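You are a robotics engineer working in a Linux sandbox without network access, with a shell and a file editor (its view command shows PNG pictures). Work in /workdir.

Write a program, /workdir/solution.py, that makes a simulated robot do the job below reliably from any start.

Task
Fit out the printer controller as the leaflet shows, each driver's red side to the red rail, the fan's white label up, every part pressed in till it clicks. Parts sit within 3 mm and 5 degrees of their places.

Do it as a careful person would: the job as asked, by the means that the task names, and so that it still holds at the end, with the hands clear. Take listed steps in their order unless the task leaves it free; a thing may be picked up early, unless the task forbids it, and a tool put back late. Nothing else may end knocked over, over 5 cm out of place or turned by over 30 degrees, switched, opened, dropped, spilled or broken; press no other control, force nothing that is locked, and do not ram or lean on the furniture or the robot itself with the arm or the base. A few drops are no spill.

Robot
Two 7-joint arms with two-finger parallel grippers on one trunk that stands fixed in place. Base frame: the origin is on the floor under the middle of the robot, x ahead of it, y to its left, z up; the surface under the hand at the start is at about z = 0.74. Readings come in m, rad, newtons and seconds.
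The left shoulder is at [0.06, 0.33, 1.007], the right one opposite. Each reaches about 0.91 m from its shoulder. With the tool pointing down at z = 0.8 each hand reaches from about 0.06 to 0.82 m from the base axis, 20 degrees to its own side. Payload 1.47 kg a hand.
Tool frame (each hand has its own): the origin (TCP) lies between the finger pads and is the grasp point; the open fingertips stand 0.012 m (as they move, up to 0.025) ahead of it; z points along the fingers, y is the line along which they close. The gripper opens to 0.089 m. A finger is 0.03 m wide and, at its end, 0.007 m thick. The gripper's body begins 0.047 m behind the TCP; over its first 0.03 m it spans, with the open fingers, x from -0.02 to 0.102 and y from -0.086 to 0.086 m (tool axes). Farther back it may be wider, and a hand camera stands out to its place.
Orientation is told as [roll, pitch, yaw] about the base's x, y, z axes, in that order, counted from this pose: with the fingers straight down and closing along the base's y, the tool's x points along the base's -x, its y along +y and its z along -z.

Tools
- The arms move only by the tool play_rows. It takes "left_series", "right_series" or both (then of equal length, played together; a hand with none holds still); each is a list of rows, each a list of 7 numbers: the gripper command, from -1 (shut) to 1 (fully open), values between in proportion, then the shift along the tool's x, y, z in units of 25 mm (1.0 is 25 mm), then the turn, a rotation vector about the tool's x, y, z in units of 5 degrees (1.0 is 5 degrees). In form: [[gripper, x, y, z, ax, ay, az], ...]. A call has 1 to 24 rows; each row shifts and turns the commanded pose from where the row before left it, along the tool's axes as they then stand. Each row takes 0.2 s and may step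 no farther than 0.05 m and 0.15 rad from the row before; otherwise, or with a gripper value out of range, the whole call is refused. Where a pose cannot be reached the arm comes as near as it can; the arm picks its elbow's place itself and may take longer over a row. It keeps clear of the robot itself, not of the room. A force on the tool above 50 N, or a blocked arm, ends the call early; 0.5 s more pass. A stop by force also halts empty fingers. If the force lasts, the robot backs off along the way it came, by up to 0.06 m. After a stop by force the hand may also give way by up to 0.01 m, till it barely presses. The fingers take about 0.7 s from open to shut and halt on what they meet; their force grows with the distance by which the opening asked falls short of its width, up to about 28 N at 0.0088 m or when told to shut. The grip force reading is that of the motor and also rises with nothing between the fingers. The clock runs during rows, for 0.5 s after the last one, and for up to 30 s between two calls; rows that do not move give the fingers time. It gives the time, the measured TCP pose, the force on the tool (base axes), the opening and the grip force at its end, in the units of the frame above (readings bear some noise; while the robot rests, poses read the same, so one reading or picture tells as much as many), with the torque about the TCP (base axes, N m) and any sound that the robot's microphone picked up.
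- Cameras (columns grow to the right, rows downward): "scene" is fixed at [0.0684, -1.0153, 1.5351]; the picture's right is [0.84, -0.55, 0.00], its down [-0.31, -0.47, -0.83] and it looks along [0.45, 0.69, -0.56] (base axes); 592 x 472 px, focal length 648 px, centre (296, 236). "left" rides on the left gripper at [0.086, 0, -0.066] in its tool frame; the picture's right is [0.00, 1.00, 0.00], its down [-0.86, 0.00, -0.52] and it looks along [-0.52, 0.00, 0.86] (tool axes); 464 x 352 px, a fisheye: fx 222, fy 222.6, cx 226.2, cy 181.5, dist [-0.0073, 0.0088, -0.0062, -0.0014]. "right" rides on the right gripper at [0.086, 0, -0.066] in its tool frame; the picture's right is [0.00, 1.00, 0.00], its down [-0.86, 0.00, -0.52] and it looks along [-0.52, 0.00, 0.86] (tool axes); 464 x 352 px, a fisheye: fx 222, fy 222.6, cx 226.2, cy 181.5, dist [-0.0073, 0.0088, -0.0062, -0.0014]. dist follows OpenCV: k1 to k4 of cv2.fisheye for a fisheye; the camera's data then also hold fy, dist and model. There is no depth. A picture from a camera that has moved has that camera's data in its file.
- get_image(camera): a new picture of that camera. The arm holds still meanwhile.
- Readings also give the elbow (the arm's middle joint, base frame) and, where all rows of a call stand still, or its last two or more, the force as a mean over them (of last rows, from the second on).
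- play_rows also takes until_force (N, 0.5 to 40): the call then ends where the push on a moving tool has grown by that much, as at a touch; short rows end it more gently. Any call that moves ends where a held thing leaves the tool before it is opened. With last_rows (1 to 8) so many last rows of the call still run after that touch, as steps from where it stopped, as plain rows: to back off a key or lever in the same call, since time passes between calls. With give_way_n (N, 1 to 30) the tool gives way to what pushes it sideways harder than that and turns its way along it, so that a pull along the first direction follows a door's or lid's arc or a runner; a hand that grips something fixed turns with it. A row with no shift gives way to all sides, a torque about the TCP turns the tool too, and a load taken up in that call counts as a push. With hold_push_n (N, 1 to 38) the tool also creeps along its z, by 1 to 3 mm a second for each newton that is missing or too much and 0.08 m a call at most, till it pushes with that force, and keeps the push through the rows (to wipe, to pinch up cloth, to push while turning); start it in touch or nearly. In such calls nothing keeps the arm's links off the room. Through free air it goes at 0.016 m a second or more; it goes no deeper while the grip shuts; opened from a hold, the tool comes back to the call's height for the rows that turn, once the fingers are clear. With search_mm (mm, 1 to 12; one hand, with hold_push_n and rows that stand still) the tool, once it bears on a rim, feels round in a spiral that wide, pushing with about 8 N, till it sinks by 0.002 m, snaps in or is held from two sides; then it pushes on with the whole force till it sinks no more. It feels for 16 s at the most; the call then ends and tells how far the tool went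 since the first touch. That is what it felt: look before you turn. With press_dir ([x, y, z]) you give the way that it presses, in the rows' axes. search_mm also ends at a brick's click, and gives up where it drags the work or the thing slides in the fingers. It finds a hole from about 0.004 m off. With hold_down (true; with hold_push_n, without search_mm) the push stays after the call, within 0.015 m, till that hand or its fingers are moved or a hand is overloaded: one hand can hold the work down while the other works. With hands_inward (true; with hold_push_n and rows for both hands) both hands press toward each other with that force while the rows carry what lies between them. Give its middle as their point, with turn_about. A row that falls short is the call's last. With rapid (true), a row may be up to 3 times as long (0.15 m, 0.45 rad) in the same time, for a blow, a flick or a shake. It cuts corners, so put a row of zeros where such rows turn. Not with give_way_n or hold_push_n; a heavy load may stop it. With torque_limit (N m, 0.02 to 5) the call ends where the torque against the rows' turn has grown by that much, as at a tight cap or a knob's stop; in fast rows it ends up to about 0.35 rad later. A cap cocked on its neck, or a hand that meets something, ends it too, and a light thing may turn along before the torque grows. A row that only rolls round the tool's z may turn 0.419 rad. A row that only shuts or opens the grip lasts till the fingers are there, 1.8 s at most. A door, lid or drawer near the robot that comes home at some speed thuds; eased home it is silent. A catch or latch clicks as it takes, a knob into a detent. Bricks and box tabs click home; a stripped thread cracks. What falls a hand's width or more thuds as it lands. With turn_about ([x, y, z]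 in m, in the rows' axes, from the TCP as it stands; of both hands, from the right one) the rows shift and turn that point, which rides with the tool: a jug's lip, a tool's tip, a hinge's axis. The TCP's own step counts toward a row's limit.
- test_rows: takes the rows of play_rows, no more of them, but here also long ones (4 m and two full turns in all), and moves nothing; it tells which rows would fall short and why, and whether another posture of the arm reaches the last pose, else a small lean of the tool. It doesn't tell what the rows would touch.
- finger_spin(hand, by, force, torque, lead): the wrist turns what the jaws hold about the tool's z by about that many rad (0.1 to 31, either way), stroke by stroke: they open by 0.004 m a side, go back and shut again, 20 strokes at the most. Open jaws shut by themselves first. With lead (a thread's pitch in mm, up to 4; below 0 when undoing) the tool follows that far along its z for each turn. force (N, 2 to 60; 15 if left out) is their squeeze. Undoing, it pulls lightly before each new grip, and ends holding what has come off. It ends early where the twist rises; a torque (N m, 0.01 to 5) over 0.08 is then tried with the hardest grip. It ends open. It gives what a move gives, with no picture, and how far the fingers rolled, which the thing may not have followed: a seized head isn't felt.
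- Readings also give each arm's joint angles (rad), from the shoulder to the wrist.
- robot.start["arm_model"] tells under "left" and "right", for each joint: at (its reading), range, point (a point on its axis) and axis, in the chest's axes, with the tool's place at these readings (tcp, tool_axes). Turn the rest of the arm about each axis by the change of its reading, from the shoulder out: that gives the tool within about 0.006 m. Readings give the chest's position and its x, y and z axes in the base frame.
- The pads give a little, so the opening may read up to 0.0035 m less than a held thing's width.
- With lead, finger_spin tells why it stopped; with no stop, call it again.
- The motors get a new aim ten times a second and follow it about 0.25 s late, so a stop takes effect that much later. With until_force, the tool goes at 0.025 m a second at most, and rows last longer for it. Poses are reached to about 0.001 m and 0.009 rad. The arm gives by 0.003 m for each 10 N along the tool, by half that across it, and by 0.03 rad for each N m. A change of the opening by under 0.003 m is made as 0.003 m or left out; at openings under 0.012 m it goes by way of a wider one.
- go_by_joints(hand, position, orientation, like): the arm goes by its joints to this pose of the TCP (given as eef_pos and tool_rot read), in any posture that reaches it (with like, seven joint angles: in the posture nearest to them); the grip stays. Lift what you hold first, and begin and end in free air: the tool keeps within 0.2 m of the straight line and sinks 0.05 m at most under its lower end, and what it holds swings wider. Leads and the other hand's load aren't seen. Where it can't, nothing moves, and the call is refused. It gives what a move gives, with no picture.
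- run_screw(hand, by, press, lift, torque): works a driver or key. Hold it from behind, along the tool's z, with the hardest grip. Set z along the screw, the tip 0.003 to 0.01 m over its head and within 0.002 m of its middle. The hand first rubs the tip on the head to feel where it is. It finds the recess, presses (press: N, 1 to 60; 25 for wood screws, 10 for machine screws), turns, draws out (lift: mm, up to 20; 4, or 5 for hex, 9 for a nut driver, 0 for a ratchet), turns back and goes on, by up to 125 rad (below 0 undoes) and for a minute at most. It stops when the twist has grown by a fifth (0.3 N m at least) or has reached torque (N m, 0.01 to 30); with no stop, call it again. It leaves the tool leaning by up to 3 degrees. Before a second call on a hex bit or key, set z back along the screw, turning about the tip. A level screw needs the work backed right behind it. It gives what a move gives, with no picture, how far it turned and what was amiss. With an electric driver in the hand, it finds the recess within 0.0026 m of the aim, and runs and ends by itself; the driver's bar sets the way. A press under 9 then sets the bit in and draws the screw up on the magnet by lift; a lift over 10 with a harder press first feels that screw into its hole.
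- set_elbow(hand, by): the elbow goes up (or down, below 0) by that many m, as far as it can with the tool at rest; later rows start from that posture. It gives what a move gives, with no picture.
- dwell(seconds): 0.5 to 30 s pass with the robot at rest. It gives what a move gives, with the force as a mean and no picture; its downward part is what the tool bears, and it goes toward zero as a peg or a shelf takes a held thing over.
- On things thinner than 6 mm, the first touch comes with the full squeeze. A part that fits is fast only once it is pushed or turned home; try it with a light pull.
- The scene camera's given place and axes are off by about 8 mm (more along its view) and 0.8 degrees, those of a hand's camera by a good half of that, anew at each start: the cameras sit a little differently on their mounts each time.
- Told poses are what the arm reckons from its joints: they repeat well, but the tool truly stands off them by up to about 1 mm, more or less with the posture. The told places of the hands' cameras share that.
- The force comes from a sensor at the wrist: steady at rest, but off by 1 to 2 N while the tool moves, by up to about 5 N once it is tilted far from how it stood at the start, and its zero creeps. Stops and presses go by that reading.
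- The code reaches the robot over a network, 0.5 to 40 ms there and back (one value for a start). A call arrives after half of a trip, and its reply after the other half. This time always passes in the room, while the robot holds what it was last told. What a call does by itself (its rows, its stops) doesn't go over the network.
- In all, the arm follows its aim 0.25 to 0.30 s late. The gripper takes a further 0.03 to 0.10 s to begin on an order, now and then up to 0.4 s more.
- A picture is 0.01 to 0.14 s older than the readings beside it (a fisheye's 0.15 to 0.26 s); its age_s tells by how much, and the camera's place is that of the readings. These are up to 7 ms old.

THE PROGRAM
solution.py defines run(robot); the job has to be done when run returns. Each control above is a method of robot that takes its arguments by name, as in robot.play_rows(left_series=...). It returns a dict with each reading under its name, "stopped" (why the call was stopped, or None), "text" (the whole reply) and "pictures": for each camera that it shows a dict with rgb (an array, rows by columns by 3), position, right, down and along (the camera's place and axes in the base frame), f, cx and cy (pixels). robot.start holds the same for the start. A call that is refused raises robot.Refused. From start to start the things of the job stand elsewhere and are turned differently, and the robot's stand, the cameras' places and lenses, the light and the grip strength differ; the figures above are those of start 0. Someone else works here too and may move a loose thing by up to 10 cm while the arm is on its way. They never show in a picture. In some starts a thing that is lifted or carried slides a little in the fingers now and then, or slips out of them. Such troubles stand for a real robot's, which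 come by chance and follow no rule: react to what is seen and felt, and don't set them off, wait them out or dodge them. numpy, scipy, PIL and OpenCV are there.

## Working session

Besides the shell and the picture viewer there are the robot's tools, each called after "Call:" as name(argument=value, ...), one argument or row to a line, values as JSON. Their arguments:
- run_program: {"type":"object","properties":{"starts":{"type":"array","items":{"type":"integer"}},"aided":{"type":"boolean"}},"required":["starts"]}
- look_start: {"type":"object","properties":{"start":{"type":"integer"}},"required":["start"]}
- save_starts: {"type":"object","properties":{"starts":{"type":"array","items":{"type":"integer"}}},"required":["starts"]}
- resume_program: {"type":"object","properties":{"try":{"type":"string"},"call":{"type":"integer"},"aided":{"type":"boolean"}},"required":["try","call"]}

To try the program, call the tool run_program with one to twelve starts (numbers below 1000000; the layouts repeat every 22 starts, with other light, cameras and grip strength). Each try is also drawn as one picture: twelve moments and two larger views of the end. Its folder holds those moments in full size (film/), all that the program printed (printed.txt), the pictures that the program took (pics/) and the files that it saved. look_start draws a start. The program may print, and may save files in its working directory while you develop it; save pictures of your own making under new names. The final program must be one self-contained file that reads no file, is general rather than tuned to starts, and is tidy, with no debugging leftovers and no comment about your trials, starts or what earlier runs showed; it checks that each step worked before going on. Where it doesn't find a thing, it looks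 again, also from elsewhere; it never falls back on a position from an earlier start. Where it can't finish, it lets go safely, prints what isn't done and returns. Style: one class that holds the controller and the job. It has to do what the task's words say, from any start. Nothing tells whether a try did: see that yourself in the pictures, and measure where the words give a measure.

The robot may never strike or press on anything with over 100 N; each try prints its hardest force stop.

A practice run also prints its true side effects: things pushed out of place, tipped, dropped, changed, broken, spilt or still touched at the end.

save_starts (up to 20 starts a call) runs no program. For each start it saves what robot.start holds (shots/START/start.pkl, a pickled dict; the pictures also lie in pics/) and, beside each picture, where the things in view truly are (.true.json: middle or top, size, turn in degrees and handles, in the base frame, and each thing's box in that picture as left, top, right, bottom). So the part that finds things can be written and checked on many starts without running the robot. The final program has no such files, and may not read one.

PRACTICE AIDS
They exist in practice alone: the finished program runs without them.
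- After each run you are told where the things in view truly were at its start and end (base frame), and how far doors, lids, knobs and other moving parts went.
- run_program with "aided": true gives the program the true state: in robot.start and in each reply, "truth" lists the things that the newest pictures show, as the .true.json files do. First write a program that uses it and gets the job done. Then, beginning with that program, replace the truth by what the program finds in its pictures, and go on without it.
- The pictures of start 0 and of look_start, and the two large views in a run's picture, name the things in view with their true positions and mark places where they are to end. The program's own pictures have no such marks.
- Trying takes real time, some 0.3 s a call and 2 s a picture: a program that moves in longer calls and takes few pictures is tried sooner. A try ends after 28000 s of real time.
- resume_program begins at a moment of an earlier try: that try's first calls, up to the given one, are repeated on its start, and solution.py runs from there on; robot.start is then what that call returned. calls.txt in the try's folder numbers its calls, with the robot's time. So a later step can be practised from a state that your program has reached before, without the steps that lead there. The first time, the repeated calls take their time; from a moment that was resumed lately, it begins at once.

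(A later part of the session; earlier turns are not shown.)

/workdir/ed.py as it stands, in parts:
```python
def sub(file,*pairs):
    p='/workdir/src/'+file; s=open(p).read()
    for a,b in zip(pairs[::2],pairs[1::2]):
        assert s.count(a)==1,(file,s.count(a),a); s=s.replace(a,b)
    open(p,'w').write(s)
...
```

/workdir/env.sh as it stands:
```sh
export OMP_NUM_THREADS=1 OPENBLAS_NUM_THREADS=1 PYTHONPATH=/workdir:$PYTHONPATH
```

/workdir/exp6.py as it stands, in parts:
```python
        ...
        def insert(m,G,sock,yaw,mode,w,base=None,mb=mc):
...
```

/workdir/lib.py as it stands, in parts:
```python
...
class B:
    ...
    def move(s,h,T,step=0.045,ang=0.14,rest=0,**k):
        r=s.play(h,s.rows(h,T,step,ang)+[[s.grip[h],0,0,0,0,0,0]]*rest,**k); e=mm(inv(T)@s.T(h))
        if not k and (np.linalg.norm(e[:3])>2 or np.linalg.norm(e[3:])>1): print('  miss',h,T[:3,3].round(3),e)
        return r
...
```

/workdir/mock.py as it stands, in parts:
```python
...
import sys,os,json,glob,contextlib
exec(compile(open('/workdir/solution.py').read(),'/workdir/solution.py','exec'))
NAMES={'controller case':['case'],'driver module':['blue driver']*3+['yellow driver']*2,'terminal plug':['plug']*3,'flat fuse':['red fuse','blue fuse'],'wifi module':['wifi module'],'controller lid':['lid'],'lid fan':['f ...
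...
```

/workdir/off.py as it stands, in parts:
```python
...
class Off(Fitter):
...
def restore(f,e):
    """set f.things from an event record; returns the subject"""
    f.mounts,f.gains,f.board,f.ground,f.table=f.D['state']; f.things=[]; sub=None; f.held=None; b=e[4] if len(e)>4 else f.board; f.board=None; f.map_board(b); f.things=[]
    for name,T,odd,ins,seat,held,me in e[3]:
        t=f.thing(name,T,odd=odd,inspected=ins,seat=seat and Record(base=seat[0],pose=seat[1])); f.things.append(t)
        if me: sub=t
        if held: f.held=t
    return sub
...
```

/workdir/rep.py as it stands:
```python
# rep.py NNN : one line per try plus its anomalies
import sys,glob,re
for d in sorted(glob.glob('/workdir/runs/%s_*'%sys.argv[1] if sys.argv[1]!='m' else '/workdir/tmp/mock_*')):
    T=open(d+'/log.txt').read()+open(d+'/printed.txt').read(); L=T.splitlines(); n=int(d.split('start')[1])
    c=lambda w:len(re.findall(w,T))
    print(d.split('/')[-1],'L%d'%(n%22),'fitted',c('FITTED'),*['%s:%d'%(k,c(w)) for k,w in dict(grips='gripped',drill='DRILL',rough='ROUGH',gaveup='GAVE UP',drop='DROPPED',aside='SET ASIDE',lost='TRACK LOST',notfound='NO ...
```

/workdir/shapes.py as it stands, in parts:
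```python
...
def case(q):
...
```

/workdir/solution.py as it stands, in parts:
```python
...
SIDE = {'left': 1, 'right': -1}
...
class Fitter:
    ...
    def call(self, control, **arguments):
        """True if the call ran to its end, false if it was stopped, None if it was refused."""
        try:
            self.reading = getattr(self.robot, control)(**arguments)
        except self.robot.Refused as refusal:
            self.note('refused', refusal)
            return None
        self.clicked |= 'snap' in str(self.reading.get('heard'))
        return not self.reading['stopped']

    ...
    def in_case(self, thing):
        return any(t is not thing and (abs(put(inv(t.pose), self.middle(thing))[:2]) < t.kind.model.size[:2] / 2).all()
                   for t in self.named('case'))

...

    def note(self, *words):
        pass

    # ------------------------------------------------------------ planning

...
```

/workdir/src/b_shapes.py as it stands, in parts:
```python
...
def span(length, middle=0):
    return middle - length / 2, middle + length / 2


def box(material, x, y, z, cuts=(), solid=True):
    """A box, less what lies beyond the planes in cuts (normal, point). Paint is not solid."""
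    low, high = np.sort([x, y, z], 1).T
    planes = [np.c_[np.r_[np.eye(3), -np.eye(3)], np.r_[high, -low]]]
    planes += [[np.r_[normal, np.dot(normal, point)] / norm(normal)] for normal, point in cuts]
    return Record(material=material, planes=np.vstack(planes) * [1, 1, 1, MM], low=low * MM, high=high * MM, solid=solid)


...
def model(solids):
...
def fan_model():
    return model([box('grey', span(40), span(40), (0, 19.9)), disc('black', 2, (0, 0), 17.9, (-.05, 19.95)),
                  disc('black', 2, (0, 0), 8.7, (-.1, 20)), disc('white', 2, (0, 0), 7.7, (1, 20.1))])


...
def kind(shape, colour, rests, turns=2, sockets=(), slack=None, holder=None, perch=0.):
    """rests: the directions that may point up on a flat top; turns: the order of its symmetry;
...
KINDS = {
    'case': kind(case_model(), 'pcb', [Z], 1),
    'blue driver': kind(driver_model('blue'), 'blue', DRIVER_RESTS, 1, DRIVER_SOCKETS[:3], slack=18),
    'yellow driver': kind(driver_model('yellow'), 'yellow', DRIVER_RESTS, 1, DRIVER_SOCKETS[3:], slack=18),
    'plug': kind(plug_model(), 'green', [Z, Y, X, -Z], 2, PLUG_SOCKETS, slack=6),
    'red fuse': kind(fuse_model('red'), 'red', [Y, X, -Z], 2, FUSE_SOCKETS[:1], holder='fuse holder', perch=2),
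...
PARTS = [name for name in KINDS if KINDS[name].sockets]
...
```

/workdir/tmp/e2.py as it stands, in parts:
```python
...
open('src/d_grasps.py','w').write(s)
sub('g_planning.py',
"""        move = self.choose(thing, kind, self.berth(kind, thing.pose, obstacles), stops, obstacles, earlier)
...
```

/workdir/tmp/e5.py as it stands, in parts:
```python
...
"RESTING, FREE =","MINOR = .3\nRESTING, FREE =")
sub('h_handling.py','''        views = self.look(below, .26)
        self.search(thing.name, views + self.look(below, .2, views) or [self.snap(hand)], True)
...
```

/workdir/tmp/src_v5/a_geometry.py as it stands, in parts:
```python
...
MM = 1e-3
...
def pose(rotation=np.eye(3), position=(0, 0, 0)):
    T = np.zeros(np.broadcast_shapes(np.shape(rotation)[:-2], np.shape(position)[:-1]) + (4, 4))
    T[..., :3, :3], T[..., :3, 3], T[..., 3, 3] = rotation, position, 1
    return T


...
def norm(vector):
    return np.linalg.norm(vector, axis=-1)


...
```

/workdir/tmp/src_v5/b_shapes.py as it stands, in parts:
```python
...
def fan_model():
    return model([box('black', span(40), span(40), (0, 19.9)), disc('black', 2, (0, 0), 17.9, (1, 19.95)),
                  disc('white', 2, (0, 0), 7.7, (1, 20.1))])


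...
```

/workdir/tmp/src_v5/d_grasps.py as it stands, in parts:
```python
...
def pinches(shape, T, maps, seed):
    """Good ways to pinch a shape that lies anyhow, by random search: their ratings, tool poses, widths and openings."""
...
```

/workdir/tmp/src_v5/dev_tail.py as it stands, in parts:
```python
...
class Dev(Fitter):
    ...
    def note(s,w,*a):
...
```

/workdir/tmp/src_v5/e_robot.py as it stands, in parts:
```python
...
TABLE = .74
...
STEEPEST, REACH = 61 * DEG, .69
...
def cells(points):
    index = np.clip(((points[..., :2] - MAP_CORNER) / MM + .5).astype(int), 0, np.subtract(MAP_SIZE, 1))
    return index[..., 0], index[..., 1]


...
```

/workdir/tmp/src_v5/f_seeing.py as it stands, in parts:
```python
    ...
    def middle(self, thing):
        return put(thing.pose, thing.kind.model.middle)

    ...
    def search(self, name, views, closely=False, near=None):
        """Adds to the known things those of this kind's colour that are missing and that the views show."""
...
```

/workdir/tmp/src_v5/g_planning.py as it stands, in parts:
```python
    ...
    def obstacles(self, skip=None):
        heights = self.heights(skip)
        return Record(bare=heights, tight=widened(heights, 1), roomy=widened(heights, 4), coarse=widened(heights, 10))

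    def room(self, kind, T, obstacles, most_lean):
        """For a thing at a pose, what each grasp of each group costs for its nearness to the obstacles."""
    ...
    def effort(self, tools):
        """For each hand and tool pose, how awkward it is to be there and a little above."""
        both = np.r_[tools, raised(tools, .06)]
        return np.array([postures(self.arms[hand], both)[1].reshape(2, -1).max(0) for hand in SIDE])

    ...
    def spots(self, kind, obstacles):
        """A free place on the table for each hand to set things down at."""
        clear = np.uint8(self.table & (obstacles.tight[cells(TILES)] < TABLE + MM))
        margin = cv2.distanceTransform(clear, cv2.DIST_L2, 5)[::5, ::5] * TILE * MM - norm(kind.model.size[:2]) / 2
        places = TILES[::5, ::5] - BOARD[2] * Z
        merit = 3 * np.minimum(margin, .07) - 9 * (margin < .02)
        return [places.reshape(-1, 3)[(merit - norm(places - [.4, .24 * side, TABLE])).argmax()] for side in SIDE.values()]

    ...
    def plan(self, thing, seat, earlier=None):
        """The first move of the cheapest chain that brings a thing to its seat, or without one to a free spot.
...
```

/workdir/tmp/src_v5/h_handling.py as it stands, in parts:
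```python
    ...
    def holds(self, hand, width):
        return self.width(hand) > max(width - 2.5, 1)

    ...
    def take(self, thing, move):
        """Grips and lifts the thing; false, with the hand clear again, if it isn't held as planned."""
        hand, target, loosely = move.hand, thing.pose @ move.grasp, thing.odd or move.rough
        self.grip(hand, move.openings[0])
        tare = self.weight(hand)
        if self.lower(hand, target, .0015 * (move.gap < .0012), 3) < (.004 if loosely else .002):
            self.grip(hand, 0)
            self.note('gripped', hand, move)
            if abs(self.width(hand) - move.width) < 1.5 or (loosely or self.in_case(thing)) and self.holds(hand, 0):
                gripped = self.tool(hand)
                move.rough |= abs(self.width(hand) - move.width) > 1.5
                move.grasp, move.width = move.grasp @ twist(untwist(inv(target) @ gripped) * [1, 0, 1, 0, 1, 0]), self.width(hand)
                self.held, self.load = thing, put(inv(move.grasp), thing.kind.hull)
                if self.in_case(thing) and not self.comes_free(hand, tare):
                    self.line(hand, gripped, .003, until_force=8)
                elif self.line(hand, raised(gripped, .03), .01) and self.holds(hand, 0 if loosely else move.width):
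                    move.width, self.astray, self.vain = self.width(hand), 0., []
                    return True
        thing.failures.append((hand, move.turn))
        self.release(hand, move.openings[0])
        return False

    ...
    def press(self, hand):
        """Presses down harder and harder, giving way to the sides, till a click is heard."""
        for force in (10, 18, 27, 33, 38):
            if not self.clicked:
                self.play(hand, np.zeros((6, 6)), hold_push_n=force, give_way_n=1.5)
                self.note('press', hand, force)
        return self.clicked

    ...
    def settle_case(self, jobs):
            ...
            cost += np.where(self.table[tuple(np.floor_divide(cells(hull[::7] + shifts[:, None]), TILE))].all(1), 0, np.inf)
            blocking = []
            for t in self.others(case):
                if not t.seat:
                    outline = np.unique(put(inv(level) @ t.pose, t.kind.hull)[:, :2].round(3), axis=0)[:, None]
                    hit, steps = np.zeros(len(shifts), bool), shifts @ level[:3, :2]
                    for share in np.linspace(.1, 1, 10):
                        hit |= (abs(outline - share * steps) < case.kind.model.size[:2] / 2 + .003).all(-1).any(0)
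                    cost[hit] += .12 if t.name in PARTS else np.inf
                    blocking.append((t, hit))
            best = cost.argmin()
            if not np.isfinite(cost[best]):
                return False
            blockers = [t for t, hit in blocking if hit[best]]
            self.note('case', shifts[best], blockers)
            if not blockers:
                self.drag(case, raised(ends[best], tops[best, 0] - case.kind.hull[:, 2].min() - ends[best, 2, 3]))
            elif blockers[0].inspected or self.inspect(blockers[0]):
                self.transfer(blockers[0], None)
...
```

```bash
cd /workdir; . ./env.sh; sed -n 1025,1048p runs/022_start319/log.txt | cut -c1-170; cat > tmp/d319.py <<'E'
import sys; sys.path.insert(0,'/workdir')
from off import *
f=Off('runs/022_start319/log.pkl')
E=[e for e in f.D['ev'] if e[0]=='plan' and e[1] in(3219,3240,3263)]
for e in E:
    t=restore(f,e); print(e[:3],t.name,f.middle(t)*1e3,'\n',t.pose[:3,:3])
    print([(o.name,(f.middle(o)*1e3).round(),) for o in f.things if norm(f.middle(o)-f.middle(t))<.08])
    ob=f.obstacles(t); i,j=cells(f.middle(t)); print(((ob.bare[i-40:i+41:8,j-60:j+61:8]-TABLE)*1e3).round().astype(int))
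    print(f.room(t.kind,t.pose,ob,STEEPEST).keys())
    found=pinches(t.kind.model,t.pose,(ob.bare,ob.tight),0); k=np.argsort(-found[0])[:5]; print(found[0][k],found[2][k],f.effort(found[1][k]))
    m=f.plan(t,Record(base='case',pose=pose(position=np.array([*KINDS[t.name].sockets[0],.5])*MM))); print(m and (m.hand,m.rough,m.cost))
E
python tmp/d319.py
```

```text
[3182/665]   gripped 12.7 want 12.7
[3187/666]   slide [-0.  -0.2  0.3] TRUE[ 0.1 -0.2  0.2] t1
[3187/666]   track case@[547  83 750] t0 s1.8 TRUE[-0.2  0.1  0.4] t0 moved [-0.4  0.5  0.1] [-0.  -0.1  0. ] s1.4 a11427 c0.24
[3190/666]   lower [0.7 0.6 6.9] [ 0.  -0.1  0.1] F [-1.3 -0.7  0.2] stop w12.7
[3191/666]   press 10 [0.6 0.2 6.4] [0.1 0.1 0.1] F [-1.5 -1.3  6.8] 
[3192/666]   press 18 [ 0.7 -0.6  5.9] [ 0.5 -0.3  0.1] F [-2.6 -2.7 16.4] 
[3193/666]   press 27 [ 0.6 -1.  -0.4] [ 0.4 -0.5  0.1] F [-4.6 -4.6 26.8] CLICK
[3197/667]   track case@[547  83 750] t0 s1.8 TRUE[ 0.3 -0.5  0.4] t0 moved [ 0.4 -0.6  0. ] [0.1 0.2 0.1] s1.4 a12374 c0.26
[3197/667]   confirm plug@[520  89 763] t0 s2.7 TRUE[ 0.4 -0.2 -0.4] t0 off [-0.4  0.1  0.1  0.3  0.4  0.1] s0.6 c0.40 yaw [(-91.0, 0)] 89
[3197/667] FITTED plug (-6, -27)
[3197/667]  plan red fuse left w20/22 [90  0  0] ROUGH c-3.4
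[3204/668]   track case@[546  83 750] t0 s1.8 TRUE[-0.6  0.2 -0. ] t0 moved [-0.9  0.6 -0.4] [-0.4  0.1 -0.1] s2.0 a9168 c0.28
[3204/668]   track red fuse@[597 181 743] t90 s2.0 TRUE[ 0.   0.3 -0.4] t90 moved [-1.4  0.7  0.1] [0. 0. 2.] s2.2 a187 c0.32
[3204/668]  plan red fuse left w20/27 [90  0  0] ROUGH c-7.9
[3208/668]   lower [-0.2 -0.2  4. ] [0.2 0.2 0.1] F [-2.7 -0.8 -0.6] stop w26.7
[3219/670] inspect red fuse@[597 181 743] t90 s2.2 TRUE[ 0.1  0.5 -0.4] t90 | 0:t90:c34 o-49:t90:c37 -50:t89:c29 -75:t89:c50 o-84:t84:c37 
[3219/670]  plan red fuse left w20/29 [-90   0   0] ROUGH c-6.5
[3224/671]   track case@[548  83 750] t0 s1.8 TRUE[ 0.7 -0.3 -0. ] t0 moved [ 1.3 -0.5 -0. ] [-0.  -0.  -0.1] s1.8 a4746 c0.17
[3224/671]   track red fuse@[597 180 743] t90 s2.2 TRUE[ 0.5 -0.5 -0.3] t90 moved [ 0.4 -1.   0.1] [ 0.  -0.   0.1] s2.0 a306 c0.33
[3224/671]  plan red fuse left w20/24 [-90   1   0] ROUGH c-6.8
[3228/671]   lower [ 0.2 -0.1  3.5] [ 0.1  0.1 -0.2] F [-2.8 -0.9 -0.4] stop w24.0
[3229/671]   gripped 0.0 want 20.2
[3240/673] inspect red fuse@[605 181 742] t90 s2.2 TRUE[-0.1 -0.6 -0.6] t90 | 0:t90:c37 o-42:t96:c44 o-72:t82:c34 -135:t89:c41 -146:t89:c2
[3240/673]  plan red fuse NONE
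('plan', 3219, 670) red fuse [597.09 181.45 742.58] 
 [[ 0.99  0.   -0.12]
 [-0.12 -0.   -0.99]
 [-0.    1.   -0.  ]]
[('blue driver', array([573., 134., 762.])), ('blue driver', array([572., 108., 762.])), ('fuse holder', array([652., 188., 756.])), ('fuse holder', array([652., 238., 756.])), ('red fuse', array([597., 181., 743.]))]
[[10 10 10 10 10  2  0  0  0  0  0  0  0  0  0  0]
 [10 20 20 18 10  2  0  0  0  0  0  0  0  0  0  0]
 [10 33 33 18 10  2  0  0  0  0  0  0  0  0  0  0]
 [10 20 20 10 10  2  0  0  0  0  0  0  0  0  0  0]
 [10 10 10 10 10  2  0  0  0  0  0  0  0  0  0  0]
 [ 2  2  2  2  2  2  0  0  0  0  0  0  0  0  0  0]
 [ 0  0  0  0  0  0  0  0  0  0  0  0  0  0  0  0]
 [ 0  0  0  0  0  0  0  0  0  0  0  0  0  0  0  0]
 [12 12 12 12 12 12 12 12 12 12 12 12 12 12 12 12]
 [12 12 12 12 12 12 12 12 12 12 12 12 12 12 12 12]
 [12 12 12 12 12 12 12 12 12 12 12 12 12 12 12 12]]
dict_keys([])
[6.27 6.19 6.19 6.13 6.  ] [20.11 20.21 20.2  20.22 19.95] [[0.07 0.07 0.07 0.07 0.07]
 [ inf  inf  inf  inf  inf]]
('left', True, np.float64(-6.199186632799527))
('plan', 3240, 673) red fuse [604.88 181.45 742.45] 
 [[ 0.99  0.   -0.14]
 [-0.14 -0.   -0.99]
 [-0.    1.   -0.  ]]
[('blue driver', array([574., 134., 762.])), ('fuse holder', array([652., 188., 756.])), ('fuse holder', array([652., 238., 756.])), ('red fuse', array([605., 181., 742.]))]
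[[10 20 20 10 10  2  0  0  0  0  0  0  0  0  0  0]
 [10 33 33 10 10  2  0  0  0  0  0  0  0  0  0  0]
 [10 33 33 10 10  2  0  0  0  0  0  0  0  0  0  0]
 [10 10 10 10 10  2  0  0  0  0  0  0  0  0  0  0]
 [ 2  2  2 10 10  2  0  0  0  0  0  0  0  0  0  0]
 [ 0  0  0  0  0  0  0  0  0  0  0  0  0  0  0  0]
 [ 0  0  0  0  0  0  0  0  0  0  0  0  0  0  0  0]
 [12 12 12 12 12 12 12 12 12 12 12 12 12 12 12 12]
 [12 12 12 12 12 12 12 12 12 12 12 12 12 12 12 12]
 [12 12 12 12 12 12 12 12 12 12 12 12 12 12 12 12]
 [12 12 12 12 12 12 12 12 12 12 12 12 12 12 12 12]]
dict_keys([])
[-2.79 -2.79 -2.79 -2.81 -2.81] [0. 0. 0. 0. 0.] [[0.07 0.07 0.07 0.07 0.08]
 [ inf  inf  inf  inf  inf]]
None
('plan', 3263, 679) red fuse [605.34 181.93 742.47] 
 [[ 0.99 -0.   -0.12]
 [-0.12  0.   -0.99]
 [ 0.    1.    0.  ]]
[('blue driver', array([574., 134., 762.])), ('fuse holder', array([652., 188., 756.])), ('fuse holder', array([652., 238., 756.])), ('red fuse', array([605., 182., 742.]))]
[[10 20 20 10 10  2  0  0  0  0  0  0  0  0  0  0]
 [10 33 33 10 10  2  0  0  0  0  0  0  0  0  0  0]
 [10 33 33 10 10  2  0  0  0  0  0  0  0  0  0  0]
 [10 10 10 10 10  2  0  0  0  0  0  0  0  0  0  0]
 [ 2  2  2 10 10  2  0  0  0  0  0  0  0  0  0  0]
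 [ 0  0  0  0  0  0  0  0  0  0  0  0  0  0  0  0]
 [ 0  0  0  0  0  0  0  0  0  0  0  0  0  0  0  0]
 [12 12 12 12 12 12 12 12 12 12 12 12 12 12 12 12]
 [12 12 12 12 12 12 12 12 12 12 12 12 12 12 12 12]
 [12 12 12 12 12 12 12 12 12 12 12 12 12 12 12 12]
 [12 12 12 12 12 12 12 12 12 12 12 12 12 12 12 12]]
dict_keys([])
[-2.79 -2.8  -2.8  -2.81 -2.81] [0. 0. 0. 0. 0.] [[0.07 0.07 0.07 0.07 0.07]
 [ inf  inf  inf  inf  inf]]
None
```

```bash
cd /workdir; grep -n -B7 -A3 "STOP.*force" runs/022_start311/log.txt | cut -c1-170 | head -50; grep -h "press" runs/020_*/log.txt | grep CLICK | awk '{print $3}' | sort | uniq -c
```

```text
771-[2007/299]   slide [-0.1 -0.2  0.8] TRUE[-0.3  0.3 -0.7] t179
772-[2007/299]   track lid@[504 -92 786] t1 s1.8 TRUE[ 0.2  0.6 -1.2] t1 moved [ 1.  -0.2  1.2] [-0.  -0.5 -0.1] s2.5 a12488 c0.44
773-[2010/299]   lower [-0.  -0.1  9.2] [ 0.2 -0.3 -0.2] F [-0.6  0.  -0.8] stop w40.0
774-[2011/299]   press 10 [-0.9 -0.5 -0.4] [-0.  -0.4 -0.2] F [-0.9 -0.1  9.5] 
775-[2012/299]   press 18 [-0.5 -0.3 -0.8] [-0.1 -0.2 -0.1] F [-1.9 -0.4 16.7] 
776-[2013/299]   press 27 [-0.5 -0.7 -0.8] [ 0.2 -0.7 -0. ] F [-0.3 -0.5 24.4] 
777-[2014/299]   press 33 [-0.7 -0.5 -1.5] [ 0.8 -1.3 -0. ] F [-1.5 -0.8 31.9] 
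778:[2015/299]    STOP play_rows stopped in row 4 (right hand): the force on the tool passed its limit at 92 N (the readings are from after the stop); the commanded pose 
779-[2015/299]   press 38 [-1.7 -0.8 -3.2] [ 0.4 -1.4  0.1] F [-1.   0.5  2.2] 
780-[2015/299] SET ASIDE fan w40.0
781-[2022/299]   lower [ 0.  -0.2 -4. ] [0.1 0.4 0.4] F [0.3 0.  0.1] stop w40.0
      3 10
     49 18
     94 27
     10 33
```

```bash
cd /workdir; cat > tmp/pz.py <<'E'
import glob,re,collections,numpy as np
R=collections.defaultdict(list)
for f in glob.glob('runs/02[012]_*/log.txt'):
    L=open(f).read().split('\n'); cur=[]; name=None
    for l in L:
        m=re.search(r' plan (\w+ ?\w*) (left|right)',l)
        if m: name=m.group(1).split()[-1]; cur=[]
        m=re.search(r'press (\d+) \[(.*?)\].*F \[(.*?)\] ?(CLICK)?',l)
        if m:
            z=float(m.group(2).split()[2]); R[name,int(m.group(1)),bool(m.group(4))].append(z)
for k in sorted(R): print(k,len(R[k]),np.percentile(R[k],[0,5,50,95,100]).round(1))
E
python tmp/pz.py
```

```text
('driver', 10, False) 179 [3.4 4.4 5.9 7.  9. ]
('driver', 18, False) 122 [2.2 3.2 4.5 5.6 7.2]
('driver', 18, True) 57 [0.1 0.6 1.2 2.1 3.8]
('driver', 27, False) 13 [2.9 3.3 3.8 4.2 4.3]
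('driver', 27, True) 109 [-0.6 -0.1  1.   1.9  3.7]
('driver', 33, True) 13 [0.  0.2 0.6 1.2 1.3]
('fan', 10, False) 55 [-1.1 -0.9  0.3  2.  10. ]
('fan', 18, False) 51 [-1.1 -0.9  0.2  2.  10. ]
('fan', 18, True) 4 [-0.3 -0.3 -0.   0.4  0.4]
('fan', 27, False) 35 [-1.3 -1.1 -0.2  2.   9.9]
('fan', 27, True) 16 [-1.  -1.  -0.2  0.4  0.9]
('fan', 33, False) 28 [-1.6 -1.6 -1.   1.2  9.5]
('fan', 33, True) 7 [-0.9 -0.9 -0.3  0.3  0.5]
('fan', 38, False) 28 [-4.  -3.8 -3.1 -0.   5.9]
('fuse', 10, False) 67 [4.  4.8 5.8 7.  7.2]
('fuse', 18, False) 37 [3.6 3.9 5.4 6.4 7. ]
('fuse', 18, True) 30 [0.3 0.4 1.2 2.1 2.4]
('fuse', 27, True) 37 [-0.4 -0.   0.7  1.5  1.8]
('lid', 10, False) 36 [-0.8 -0.2  0.5  1.2  2. ]
('lid', 18, False) 32 [-1.  -0.3  0.4  1.2  2. ]
('lid', 18, True) 4 [-0.9 -0.8 -0.4  0.   0.1]
('lid', 27, False) 9 [-0.5 -0.3  0.1  1.5  2.1]
('lid', 27, True) 23 [-1.8 -1.4 -0.7  0.1  0.2]
('lid', 33, True) 9 [-1.6 -1.5 -1.   0.1  0.7]
('module', 10, False) 25 [1.  3.3 4.8 5.7 5.8]
('module', 10, True) 8 [-0.6 -0.5  0.   1.1  1.2]
('module', 18, True) 25 [-1.6 -0.7  0.2  1.   1.1]
('plug', 10, False) 108 [4.6 5.3 6.4 7.2 8. ]
('plug', 18, False) 83 [1.5 3.7 6.1 6.8 7.2]
('plug', 18, True) 25 [-0.7 -0.3  0.7  1.9  2.3]
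('plug', 27, False) 9 [4.  4.1 6.3 6.7 6.7]
('plug', 27, True) 74 [-0.8 -0.4  0.2  0.7  1.4]
('plug', 33, True) 9 [-1.1 -0.8  0.1  0.7  0.8]
```

```bash
cd /workdir; cat ed.py; cat src/a_geometry.py; sed -n 1,60p src/b_shapes.py; cat src/c_vision.py
```

```text
def sub(file,*pairs):
    p='/workdir/src/'+file; s=open(p).read()
    for a,b in zip(pairs[::2],pairs[1::2]):
        assert s.count(a)==1,(file,s.count(a),a); s=s.replace(a,b)
    open(p,'w').write(s)
def method(file,name,new):
    import re
    p='/workdir/src/'+file; s=open(p).read()
    m=re.search(r'^    def %s\(.*?(?=^\n    (def |@|# ---)|^\n\n|\Z)'%name,s,re.S|re.M); assert m,name
    open(p,'w').write(s[:m.start()]+new.lstrip('\n')+s[m.end():])
"""Fits out the printer controller: drivers, plugs, fuses, wifi module, lid and fan.

Things are found by matching drawn models of the kit against the hand cameras' pictures. A planner
chains grasps that stand each part up and bring it to its socket, where it is pressed till it clicks.
Poses are 4 x 4 matrices in metres; the shapes of the kit and the hand are given in millimetres.
"""
import functools
import itertools
from types import SimpleNamespace as Record

import cv2
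import numpy as np
from scipy.spatial.transform import Rotation

MM = 1e-3
DEG = np.pi / 180
X, Y, Z = np.eye(3)
DOWN = np.diag([-1., 1., -1.])
SIDE = {'left': 1, 'right': -1}


# ---------------------------------------------------------------- poses

def rot(vector):
    vector = np.asarray(vector, float)
    return Rotation.from_rotvec(vector.reshape(-1, 3)).as_matrix().reshape(vector.shape + (3,))


def rotvec(T):
    return Rotation.from_matrix(T[..., :3, :3].reshape(-1, 3, 3)).as_rotvec().reshape(T.shape[:-2] + (3,))


def pose(rotation=np.eye(3), position=(0, 0, 0)):
    T = np.zeros(np.broadcast_shapes(np.shape(rotation)[:-2], np.shape(position)[:-1]) + (4, 4))
    T[..., :3, :3], T[..., :3, 3], T[..., 3, 3] = rotation, position, 1
    return T


def inv(T):
    return np.linalg.inv(T)


def norm(vector):
    return np.linalg.norm(vector, axis=-1)


def put(T, points):
    return np.asarray(points) @ T[:3, :3].T + T[:3, 3]


def twist(x):
    return pose(rot(x[3:]), x[:3])


def untwist(T):
    return np.concatenate([T[..., :3, 3], rotvec(T)], -1)


def turned(angle):
    return pose(rot(np.multiply.outer(angle, Z)))


def shifted(T, offset):
    return pose(T[..., :3, :3], T[..., :3, 3] + offset)


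def raised(T, height):
    return shifted(T, np.multiply.outer(height, Z))


def aligning(a, b):
    """The least rotation that brings direction a to direction b."""
    axis = np.cross(a, b)
    angle = np.arctan2(norm(axis), np.dot(a, b))
    return rot(angle * (axis / norm(axis) if norm(axis) > 1e-9 else X))


def levelled(T):
    return pose(aligning(T[:3, 2], Z) @ T[:3, :3], T[:3, 3])


def between(A, B, share):
    share = np.asarray(share)[..., None]
    return pose(A[:3, :3] @ rot(share * rotvec(inv(A) @ B)), A[:3, 3] + share * (B - A)[:3, 3])


def tilt(T):
    return np.arccos(np.clip(T[..., 2, 2], -1, 1))


def lean(tool):
    return np.pi - tilt(tool)


def grid(*axes):
    return np.stack(np.meshgrid(*axes, indexing='ij'), -1).reshape(-1, len(axes))


# ---------------------------------------------------------------- arms

def arm_model(start, hand):
    data = start['arm_model'][hand]
    chest = pose(np.transpose(start['chest axes']), start['chest position'])
    axes = np.array(data['axis']) @ chest[:3, :3].T
    return Record(side=SIDE[hand], at=np.array(data['at']), limits=np.array(data['range']).T,
                  points=put(chest, data['point']), axes=axes / norm(axes)[:, None],
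                  tool=chest @ pose(np.transpose(data['tool_axes']), data['tcp']))


def forward(arm, joints):
    """Tool poses and Jacobians (turns weighed as 0.3 m a radian) for rows of joint angles."""
    turns = rot((joints - arm.at)[..., None] * arm.axes)
    links = pose(turns, arm.points - np.einsum('njab,jb->nja', turns, arm.points))
    for j in range(1, 7):
        links[:, j] = links[:, j - 1] @ links[:, j]
    tools = links[:, 6] @ arm.tool
    axes = np.einsum('njab,jb->nja', links[..., :3, :3], arm.axes)
    points = np.einsum('njab,jb->nja', links[..., :3, :3], arm.points) + links[..., :3, 3]
    jacobian = np.concatenate([np.cross(axes, tools[:, None, :3, 3] - points), .3 * axes], -1)
    return tools, jacobian.transpose(0, 2, 1)


def postures(arm, tools, near=None):
    """Elbow-up joint angles for tool poses, and how awkward each is (infinite when out of reach)."""
    wrist = tools[:, :3, 3] - .27 * tools[:, :3, 2] - arm.points[0]
    azimuth = np.arctan2(wrist[:, 1], wrist[:, 0])
    joints = np.tile([0, .3, 0, 1.6, 0, 1.3, 0.], (len(tools), 1))
    joints[:, 0] = np.clip(-arm.side * azimuth, -1.6, 1.6)
    roll = rotvec(inv(forward(arm, joints)[0]) @ tools)
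    joints[:, 6] = roll @ (arm.axes[6] @ arm.tool[:3, :3])
    if near is not None:
        joints[:] = near
    for step in range(22):
        reached, jacobian = forward(arm, joints)
        error = np.c_[(tools - reached)[:, :3, 3], .3 * rotvec(tools @ inv(reached))]
        square = jacobian @ jacobian.transpose(0, 2, 1)
        wish = -joints * [0, 0, .4, 0, 0, 0, 0] * (step < 16)
        rest = error[..., None] - jacobian @ wish[..., None]
        change = wish + (jacobian.transpose(0, 2, 1) @ np.linalg.solve(square + 1e-4 * np.eye(6), rest))[..., 0]
        change /= np.maximum(1, abs(change).max(1, keepdims=True) / .5)
        joints = np.clip(joints + change, *(arm.limits + [[.1], [-.1]]))
    room = np.minimum(joints - arm.limits[0], arm.limits[1] - joints).min(1)
    agility = np.sqrt(abs(np.linalg.eigvalsh(square)[:, 0]))
    cost = (.03 / np.maximum(agility, 1e-3)) ** 2 + 2 * np.maximum(0, .45 - room) + .05 * abs(joints[:, 4])
    body = wrist + arm.points[0]
    across = np.maximum(-body[:, 1] * arm.side, 0)
    free = (norm(body[:, :2]) > .24) & (norm(wrist[:, :2]) > .2) & (body[:, 0] > .1 + .45 * across) & (across < .3)
    return joints, np.where((norm(error) < .3 * MM) & (agility > .025) & (joints[:, 3] > .2) & free, cost, np.inf)


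# ---------------------------------------------------------------- shapes of the kit and the hand

PALETTE = {
    'table': (.46, .54, .49), 'wood': (.63, .58, .46), 'grey': (.28, .28, .26), 'black': (.13, .13, .12),
    'dark': (.15, .19, .15), 'pins': (.24, .21, .13), 'silver': (.43, .44, .43), 'white': (.66, .66, .62),
    'pcb': (.12, .27, .18), 'green': (.19, .51, .28), 'blue': (.16, .34, .6), 'yellow': (.6, .49, .13),
    'red': (.58, .17, .14), 'orange': (.64, .39, .11), 'purple': (.34, .25, .4),
}
MATERIAL = {name: number for number, name in enumerate(PALETTE)}


def span(length, middle=0):
    return middle - length / 2, middle + length / 2


def box(material, x, y, z, cuts=(), solid=True):
    """A box, less what lies beyond the planes in cuts (normal, point). Paint is not solid."""
    low, high = np.sort([x, y, z], 1).T
    planes = [np.c_[np.r_[np.eye(3), -np.eye(3)], np.r_[high, -low]]]
    planes += [[np.r_[normal, np.dot(normal, point)] / norm(normal)] for normal, point in cuts]
    return Record(material=material, planes=np.vstack(planes) * [1, 1, 1, MM], low=low * MM, high=high * MM, solid=solid)


def disc(material, axis, middle, radius, extent, solid=False):
    spans = [span(2 * radius, c) for c in middle]
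    spans.insert(axis, extent)
    normals = [np.insert([np.cos(a), np.sin(a)], axis, 0) for a in DEG * np.array([30, 60, 120, 150, 210, 240, 300, 330])]
    return box(material, *spans, [(n, np.insert(np.array(middle, float), axis, 0) + radius * n) for n in normals], solid)


def frame(material, middle, inner, wall, z, bevel=0, rail=None):
    """Four walls round an opening; rail is the material of the wall on the -x side."""
    (x, y), (a, b), walls = middle, np.divide(inner, 2), []
    for s in (-1, 1):
        cut_x = [((-s, 0, 1), (x + s * a, 0, z[1] - bevel))] if bevel else []
        cut_y = [((0, -s, 1), (0, y + s * b, z[1] - bevel))] if bevel else []
        walls += [box(rail if rail and s < 0 else material, (x + s * a, x + s * (a + wall)), span(2 * (b + wall), y), z, cut_x),
                  box(material, span(2 * (a + bevel), x), (y + s * b, y + s * (b + wall)), z, cut_y)]
    return walls


def model(solids):
    low, high = np.array([s.low for s in solids]), np.array([s.high for s in solids])
    counts = [len(s.planes) for s in solids]
    hard = np.array([s.solid for s in solids])
    corners = (low[:, None] + grid(*[(0, 1)] * 3) * (high - low)[:, None])[hard]
    return Record(planes=np.vstack([s.planes for s in solids]), first=np.r_[0, np.cumsum(counts)],
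                  materials=np.repeat([MATERIAL[s.material] for s in solids], counts), corners=corners,
                  points=low[:, None] + grid(*[(0, .5, 1)] * 3) * (high - low)[:, None],
                  middle=(low[hard].min(0) + high[hard].max(0)) / 2, size=high[hard].max(0) - low[hard].min(0))


DRIVER_SOCKETS = [(-52 + 26 * i, 25) for i in range(5)]
PLUG_SOCKETS = [(-60 + 27 * i, -27) for i in range(3)]
FUSE_SOCKETS = [(24, -29), (57, -29)]
WIFI_SOCKET = (52, -3)
CLEARING = np.array([12, -5, 0]) * MM
HOLDERS = {'plug holder': [(135, 25), (185, 25), (235, 25)], 'fuse holder': [(-130, -105), (-180, -105)],
           'wifi holder': [(-235, -105)]}

# ---------------------------------------------------------------- drawing models into fisheye pictures

def distorted(lens, angle):
    square, k = np.minimum(angle * angle, 2.2), lens.dist
    return 1 + square * (k[0] + square * (k[1] + square * (k[2] + square * k[3])))


def project(lens, points):
    radius = np.hypot(points[..., 0], points[..., 1]) + 1e-12
    angle = np.arctan2(radius, points[..., 2])
    return lens.centre + lens.focal * points[..., :2] * (angle * distorted(lens, angle) / radius)[..., None]


def unproject(lens, pixels):
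    flat = (pixels - lens.centre) / lens.focal
    radius = angle = norm(flat) + 1e-12
    for _ in range(6):
        angle = radius / distorted(lens, angle)
    return np.concatenate([flat * (np.sin(angle) / radius)[..., None], np.cos(angle)[..., None]], -1)


def lens_model(picture):
    """The lens, with the ray of each pixel and of four scattered samples in each pixel."""
    lens = Record(centre=np.array([picture['cx'], picture['cy']]), focal=np.array([picture['f'], picture['fy']]),
                  dist=picture['dist'], size=np.array(picture['rgb'].shape[1::-1]), rays={})
    for fine in (1, 2):
        pixels = np.mgrid[:lens.size[0] * fine, :lens.size[1] * fine].T + .5
        pixels += np.random.default_rng(0).uniform(-.5, .5, pixels.shape) * (fine - 1)
        lens.rays[fine] = np.stack([np.float32(unproject(lens, row / fine - .5).T) for row in pixels], 1)
    return lens


def window(lens, points, margin):
    pixels = project(lens, points).reshape(-1, 2)
    return np.clip(np.r_[pixels.min(0) - margin, pixels.max(0) + margin + 2], 0, np.tile(lens.size, 2)).astype(int)


def crop(image, area):
    return image[area[1]:area[3], area[0]:area[2]]


def render(lens, items, area, fine=1):
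    """For (shape, pose in the camera) items: each sample's face number (0: none) and inverse distance."""
    x0, y0, x1, y1 = area * fine
    rays = lens.rays[fine][:, y0:y1, x0:x1]
    near, faces, base = np.zeros(rays.shape[1:], np.float32), np.zeros(rays.shape[1:], np.int32), 1
    for shape, T in items:
        normals = shape.planes[:, :3] @ T[:3, :3].T
        offsets = shape.planes[:, 3] + normals @ T[:3, 3]
        planes = (normals / offsets[:, None]).astype(np.float32)
        pixels = (project(lens, put(T, shape.points)) + .5) * fine - [x0, y0]
        low, high = pixels.min(1), pixels.max(1)
        pad = 1 + .03 * (high - low).max(1, keepdims=True)
        bounds = np.clip(np.c_[low - pad, high + pad + 1], 0, [x1 - x0, y1 - y0] * 2).astype(int)
        for i in np.flatnonzero((bounds[:, 2:] > bounds[:, :2]).all(1)):
            a, b, c, d = bounds[i]
            ids = np.arange(shape.first[i], shape.first[i + 1])
            front = offsets[ids] < 0
            if front.any():
                crossing = (planes[ids] @ rays[:, b:d, a:c].reshape(3, -1)).reshape(-1, d - b, c - a)
                entry = crossing[front].min(0)
                hit = (entry > crossing[~front].max(0)) & (entry > near[b:d, a:c])
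                near[b:d, a:c][hit] = entry[hit]
                faces[b:d, a:c][hit] = base + ids[front][crossing[front][:, hit].argmin(0)]
        base += len(shape.planes)
    return faces, near


def blur(image, sigma):
    return cv2.GaussianBlur(image, (0, 0), sigma, borderType=cv2.BORDER_REPLICATE)


def band(image, sigma):
    return blur(image, sigma) - blur(image, 3 * sigma + 1.5)


def halve(image):
    return cv2.resize(image, None, fx=.5, fy=.5, interpolation=cv2.INTER_AREA)


def paint(seen, faces):
    """The picture redrawn with one colour for each face, on a smooth backdrop."""
    flat = faces.ravel()
    count = np.maximum(np.bincount(flat), 1)[:, None]
    free = halve((faces == 0).astype(np.float32))
    weight = (blur(free, .8) ** 6 + 1e-9)[..., None]
    backdrop = (blur(seen * weight, 2) + .01 * blur(seen * weight, 6)) / (blur(weight, 2) + .01 * blur(weight, 6))[..., None]
    colours, missing = 0, seen
    for _ in range(3):
        samples = cv2.resize(missing, None, fx=2, fy=2, interpolation=cv2.INTER_NEAREST).reshape(-1, 3)
        colours = np.clip(colours + np.transpose([np.bincount(flat, c) for c in samples.T]) / count, 0, None)
        colours[0] = 0
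        drawn = halve(colours.astype(np.float32)[faces]) + backdrop * free[..., None]
        missing = seen - blur(drawn, .6)
    return drawn


def edge_equations(view, items, sigma):
    """Normal equations for the twist of the first item that brings its edges onto those in the picture."""
    lens, (shape, T) = view.lens, items[0]
    area = window(lens, put(T, shape.points), 6 + 2 * sigma)
    if min(area[2:] - area[:2]) < 8:
        return np.zeros((6, 6)), np.zeros(6)
    seen = crop(view.image, area)
    faces, near = render(lens, items, area, 2)
    drawn = band(paint(seen, faces), np.hypot(sigma, .5))
    edges = cv2.morphologyEx(faces.astype(np.float32), cv2.MORPH_GRADIENT, np.ones((2, 2))) > 0
    reach = np.ones((2 * int(2 * sigma + 1.6) + 1,) * 2, np.uint8)
    foremost = cv2.dilate(near * edges, reach)[::2, ::2]
    own = cv2.dilate(near * (edges & (faces <= len(shape.planes))), reach)[::2, ::2]
    v, u = np.nonzero((own > 0) & (own >= foremost))
    residual = (band(seen, sigma) - drawn)[v, u]
    slope = np.stack([cv2.Sobel(drawn, cv2.CV_32F, 1 - k, k, scale=1 / 8)[v, u] for k in (0, 1)], -1)
    steep = np.sqrt((slope ** 2).sum((1, 2)))
    weight = 1 / (1 + (norm(residual) / (.02 + .5 * sigma * steep)) ** 2) / (.03 + steep)
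    points = lens.rays[1][:, v + area[1], u + area[0]].T / own[v, u, None]
    flow = np.stack([project(lens, points + 1e-5 * axis) - project(lens, points) for axis in T[:3, :3].T], -1) / 1e-5
    jacobian = -slope @ np.concatenate([flow, np.cross(put(inv(T), points)[:, None], flow)], -1)
    weighted = (jacobian * weight[:, None, None]).reshape(-1, 6)
    return weighted.T @ jacobian.reshape(-1, 6), weighted.T @ residual.ravel()


def misfit(view, items, area, plain=False):
    """How much of the detail in an area of the picture the items leave unexplained, on a smooth or a plain backdrop."""
    seen = crop(view.image, area)
    drawn = paint(seen, render(view.lens, items, area, 2)[0] + plain)
    return np.log1p((norm(band(seen, .8) - band(drawn, .95)) / .015) ** 2).sum()


def align(sights, T, pivot, spread, blurs=(2.5, 2, 1.5, 1.2, 1, .7, .7, .7)):
    """Refines a pose on the edges in (view, world-to-camera, shape, other items) sights.
    spread tells how far the thing may shift along (mm) and turn about (degrees) the pivot's axes."""
    local = inv(pivot) @ T
    back = inv(local)
    adjoint = np.block([[back[:3, :3], np.cross(back[:3, 3], back[:3, :3].T).T], [np.zeros((3, 3)), back[:3, :3]]])
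    stiffness, move = np.diag((2 / np.multiply(spread, np.repeat([MM, DEG], 3))) ** 2), np.eye(4)
    for sigma in blurs:
        equations = [edge_equations(view, [(shape, to_camera @ pivot @ move @ local), *others], sigma)
                     for view, to_camera, shape, others in sights]
        matrix, vector = map(sum, zip(*equations))
        step = np.linalg.solve(adjoint.T @ matrix @ adjoint + stiffness, 1.2 * adjoint.T @ vector - stiffness @ untwist(move))
        move = move @ twist(step)
    return pivot @ move @ local


# ---------------------------------------------------------------- colours

LEVELS, UNIT = 40, 40


def colour_table():
    """Log likelihood of each colour under each material, over a range of shade and glare."""
    colours = (grid(*[np.arange(LEVELS) + .5] * 3) / LEVELS).astype(np.float32) ** 2
    table = np.full((len(PALETTE), len(colours)), .05, np.float32)
    shades = {.4: .08, .55: .12, .7: .17, .85: .2, 1: .2, 1.15: .15, 1.35: .08}
    glares = {0: .7, .07: .15, .16: .09, .3: .04, .5: .02}
    for row, base in zip(table, PALETTE.values()):
        for (shade, a), (glare, b) in itertools.product(shades.items(), glares.items()):
            middle = np.minimum(np.multiply(base, shade), 1) * (1 - glare) + .9 * glare
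            sigma = .012 + .04 * middle.max()
            away = colours - middle.astype(np.float32)
            square = (away ** 2).sum(1) - .75 * (away @ (middle / norm(middle))) ** 2
            row += a * b * np.exp(-square / (2 * sigma ** 2)) / (31.5 * sigma ** 3)
    return np.log(table)


def colour_codes(image):
    return np.minimum(np.sqrt(image) * LEVELS, LEVELS - 1).astype(np.int32) @ np.array([LEVELS ** 2, LEVELS, 1], np.int32)


def match(sights, shape, T, offsets, samples=200):
    """The colour evidence for a shape at a pose moved by each of the offsets, and the area (mm2) it is summed over."""
    middle, total, seen = put(T, shape.middle), np.zeros(len(offsets)), 1
    for sight in sights:
        lens, to_camera, evidence = sight.lens, sight.to_camera, sight.evidence
        area = window(lens, put(to_camera @ T, shape.points), 1)
        faces, near = render(lens, [(shape, to_camera @ T)], area)
        v, u = np.nonzero(faces)
        stride = len(v) // samples + 1
        v, u = v[::stride], u[::stride]
        here, there = put(to_camera, middle), put(to_camera, middle + offsets)
        shifts = np.rint(project(lens, there) - project(lens, here)).astype(int)
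        rows = np.clip(v + area[1] + shifts[:, 1:], 0, lens.size[1] - 1)
        columns = np.clip(u + area[0] + shifts[:, :1], 0, lens.size[0] - 1)
        patch = (sight.distance / (lens.focal[0] * MM)) ** 2 * stride / len(sights)
        in_front = 1 / near[v, u] + np.float32(norm(there) - norm(here))[:, None] < sight.depth[rows, columns]
        total += (evidence[shape.materials[faces[v, u] - 1], rows, columns] * in_front).sum(1) * patch / UNIT
        seen += (crop(sight.clear, area)[v, u] & (crop(sight.depth, area)[v, u] * near[v, u] > 1)).sum() * patch
    return total, seen
```

```bash
cd /workdir; . ./env.sh; cp -r src tmp/src_v5b; python - <<'E'
from ed import *
sub('b_shapes.py',"box('grey', span(40), span(40), (0, 19.9))","box('black', span(40), span(40), (0, 19.9))")
sub('h_handling.py',"(10, 18, 27, 33, 38)","(10, 18, 27, 33, 35)",
 "(loosely or self.in_case(thing)) and self.holds(hand, 0):","(loosely or self.in_case(thing)) and self.holds(hand, move.width - 22):",
 """                    cost[hit] += .12 if t.name in PARTS else np.inf
""","""                    cost[hit] += .12 if t.name in PARTS else np.inf
                    cost += .03 * (abs(outline - steps) < case.kind.model.size[:2] / 2 + .025).all(-1).any(0)
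""")
sub('g_planning.py','"""A free place on the table for each hand to set things down at."""','"""A free place on the table for each hand to set things down at, well away from the table\'s edge."""',
 """        return [places.reshape(-1, 3)[(merit - norm(places - [.4, .24 * side, TABLE])).argmax()] for side in SIDE.values()]""",
 """        homes = [(max(self.board[0, 3] - .23, .4), .24 * side, TABLE) for side in SIDE.values()]
        return [places.reshape(-1, 3)[(merit - norm((places - home) * [1.5, 1, 1])).argmax()] for home in homes]""")
E
cat > strip.py <<'E'
import re,sys
s=open('solution.py').read()
s=s.replace("\n    def note(self, *words):\n        pass\n","")
s=re.sub(r"^ *self\.note\(.*\)\n","",s,flags=re.M)
s=s.replace("except self.robot.Refused as refusal:","except self.robot.Refused:")
assert 'note(' not in s
open('solution.py','w').write(s)
E
cat > build.sh <<'E'
#!/bin/bash
# build.sh [dev|drop]
cat src/[a-z]_*.py > solution.py; if [ -n "$1" ]; then cat src/dev_tail.py >> solution.py; else python strip.py; fi; [ "$1" = drop ] && cat src/dev_drop.py >> solution.py; python -m py_compile solution.py && wc -l solution.py
E
./build.sh; grep -n "note" src/[a-z]_*.py | grep -v "^\S* *self.note(" ; python -m pyflakes solution.py 2>&1 | head
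cat > tmp/tspot.py <<'E'
import sys; sys.path.insert(0,'/workdir')
from off import *
for d in sorted(glob.glob('runs/02[012]_start*/log.pkl'),key=lambda d:int(d.split('start')[1].split('/')[0])%22):
    n=int(d.split('start')[1].split('/')[0]); f=Off(d); e=[e for e in f.D['ev'] if e[0]=='plan'][0]; t=restore(f,e)
    S=f.spots(t.kind,f.obstacles(t)); print(n%22,'board x %.0f'%(f.board[0,3]*1e3),[(s[:2]*1e3).round() for s in S],'edge dist',[round((s[0]-f.board[0,3]+.405)*1e3) for s in S])
E
python tmp/tspot.py | awk '!s[$1]++'
```

```text
1813 solution.py
src/f_seeing.py:318:        """Takes close pictures of a thing from two sides, in doubt from four, and notes what they show.
src/f_seeing.py:465:    def note(self, *words):
python3.13: No module named pyflakes
0 board x 658 [array([431., 241.]), array([ 401., -164.])] edge dist [178, 148]
1 board x 713 [array([476., 241.]), array([ 476., -239.])] edge dist [168, 168]
2 board x 662 [array([431., 241.]), array([ 416., -284.])] edge dist [174, 159]
3 board x 614 [array([386., 241.]), array([ 386., -254.])] edge dist [177, 177]
4 board x 658 [array([431., 226.]), array([ 431., -239.])] edge dist [178, 178]
5 board x 608 [array([386., 241.]), array([ 386., -239.])] edge dist [183, 183]
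6 board x 611 [array([386., 241.]), array([ 386., -239.])] edge dist [180, 180]
7 board x 610 [array([386., 241.]), array([ 386., -239.])] edge dist [181, 181]
8 board x 708 [array([476., 241.]), array([ 476., -239.])] edge dist [173, 173]
9 board x 606 [array([386., 241.]), array([ 386., -239.])] edge dist [185, 185]
10 board x 610 [array([386., 241.]), array([ 371., -194.])] edge dist [181, 166]
11 board x 758 [array([521., 271.]), array([ 521., -239.])] edge dist [168, 168]
12 board x 658 [array([431., 241.]), array([ 431., -254.])] edge dist [178, 178]
13 board x 659 [array([431., 241.]), array([ 431., -239.])] edge dist [177, 177]
14 board x 668 [array([431., 241.]), array([ 416., -269.])] edge dist [168, 153]
15 board x 610 [array([386., 241.]), array([ 386., -239.])] edge dist [181, 181]
16 board x 663 [array([431., 241.]), array([ 416., -254.])] edge dist [173, 158]
17 board x 709 [array([476., 241.]), array([ 461., -254.])] edge dist [172, 157]
18 board x 759 [array([536., 241.]), array([ 506., -209.])] edge dist [182, 152]
19 board x 658 [array([431., 241.]), array([ 416., -254.])] edge dist [178, 163]
20 board x 664 [array([431., 241.]), array([ 431., -239.])] edge dist [172, 172]
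21 board x 706 [array([476., 241.]), array([ 476., -239.])] edge dist [175, 175]
```

```bash
cd /workdir; . ./env.sh; cat two.sh; head -30 mock.py; rm -rf tmp/mock_start*; ./build.sh dev; timeout 560 ./two.sh mock.py 11 18:.1; python rep.py m; cat tmp/mock_start*/trace.txt
```

```text
#!/bin/bash
# two.sh script.py args... : splits args over two processes
. ./env.sh; s=$1; shift; n=$(( ($#+1)/2 )); python $s "${@:1:$n}" > tmp/a.txt 2>&1 & python $s "${@:$((n+1))}" > tmp/b.txt 2>&1; wait; cat tmp/a.txt tmp/b.txt
# kinematic mock robot: mock.py LAYOUT[:dropchance[:seed]] ...  (needs ./build.sh dev) -> tmp/mock_startN/log.txt
import sys,os,json,glob,contextlib
exec(compile(open('/workdir/solution.py').read(),'/workdir/solution.py','exec'))
NAMES={'controller case':['case'],'driver module':['blue driver']*3+['yellow driver']*2,'terminal plug':['plug']*3,'flat fuse':['red fuse','blue fuse'],'wifi module':['wifi module'],'controller lid':['lid'],'lid fan':['fan']}
def layout(n):
    tr={}
    for p in [p for m in (n,n+22) for p in glob.glob('/workdir/shots/%d/pics/*.true.json'%m)]:
        d=json.load(open(p))
        for k in (d if isinstance(d,list) else d['things']):
            if 'size' in k: tr[k['name'],tuple(k['centre'])]=k
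    for p in glob.glob('/workdir/runs/*_start*/log.pkl'):
        if int(p.split('start')[1].split('/')[0])%22==n and int(p.split('/')[3][:3])>=12 and len(tr)<15:
            for l in pickle.load(open(p,'rb'))['log'][:8]:
                for k in l['truth'] or []:
                    if 'size' in k and not any(a==k['name'] and norm(np.subtract(b,k['centre']))<.004 for a,b in tr): tr[k['name'],tuple(k['centre'])]=k
    return list(tr.values())
class Mock:
    class Refused(Exception): pass
    def __init__(s,n,drop,seed):
        s.rng=np.random.default_rng(seed); s.drop=drop; s.r=dict(pickle.load(open('/workdir/runs/014_start137/log.pkl','rb'))['start']); s.start=dict(s.r)
        f=s.f=Fitter(s); s.T={h:f.tool(h) for h in SIDE}; s.held=None; s.things=[]; left={k:list(v) for k,v in NAMES.items()}; L=layout(n)
        b=[k for k in L if 'board' in k['name']][0]; f.board=pose(rot(b['yaw']*DEG*Z),[*b['centre'][:2],.752])
        for k in L:
            if left.get(k['name']):
                name=left[k['name']].pop(0); R=rot(k['yaw']*DEG*Z); R=rot(-k['tilt']*DEG*Y)@R if name=='case' else R@rot(s.rng.choice([-1,1])*k['tilt']*DEG*X)
                s.things.append(f.thing(name,pose(R,k['centre']-R@KINDS[name].model.middle),true=k['name'],on=None))
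        print('missing',sum(left.values(),[]))
        s.fixed=[(KINDS[a].model,f.board@pose(position=[x*MM,y*MM,0])) for a,P in HOLDERS.items() for x,y in P]
        s.fixed+=[(model([box('wood',span(660),span(280),(-12,0))]),f.board),(model([box('white',span(420),(168,360),(-12,253),[((0,-2.1,1),(0,168,-12))])]),f.board)]
    def reply(s,**k):
1896 solution.py
mock_start11 L11 fitted 13 grips:31 over:3 case:4 | calls 1047 pics 149 cpu 229 clock 0.0 MB 340 real 230 | 
mock_start18 L18 fitted 13 grips:41 drop:5 aside:7 lost:2 over:3 tfail:5 stop:5 case:2 | calls 1322 pics 193 cpu 381 clock 0.0 MB 352 real 380 | cat: 'tmp/mock_start*/trace.txt': No such file or directory
```

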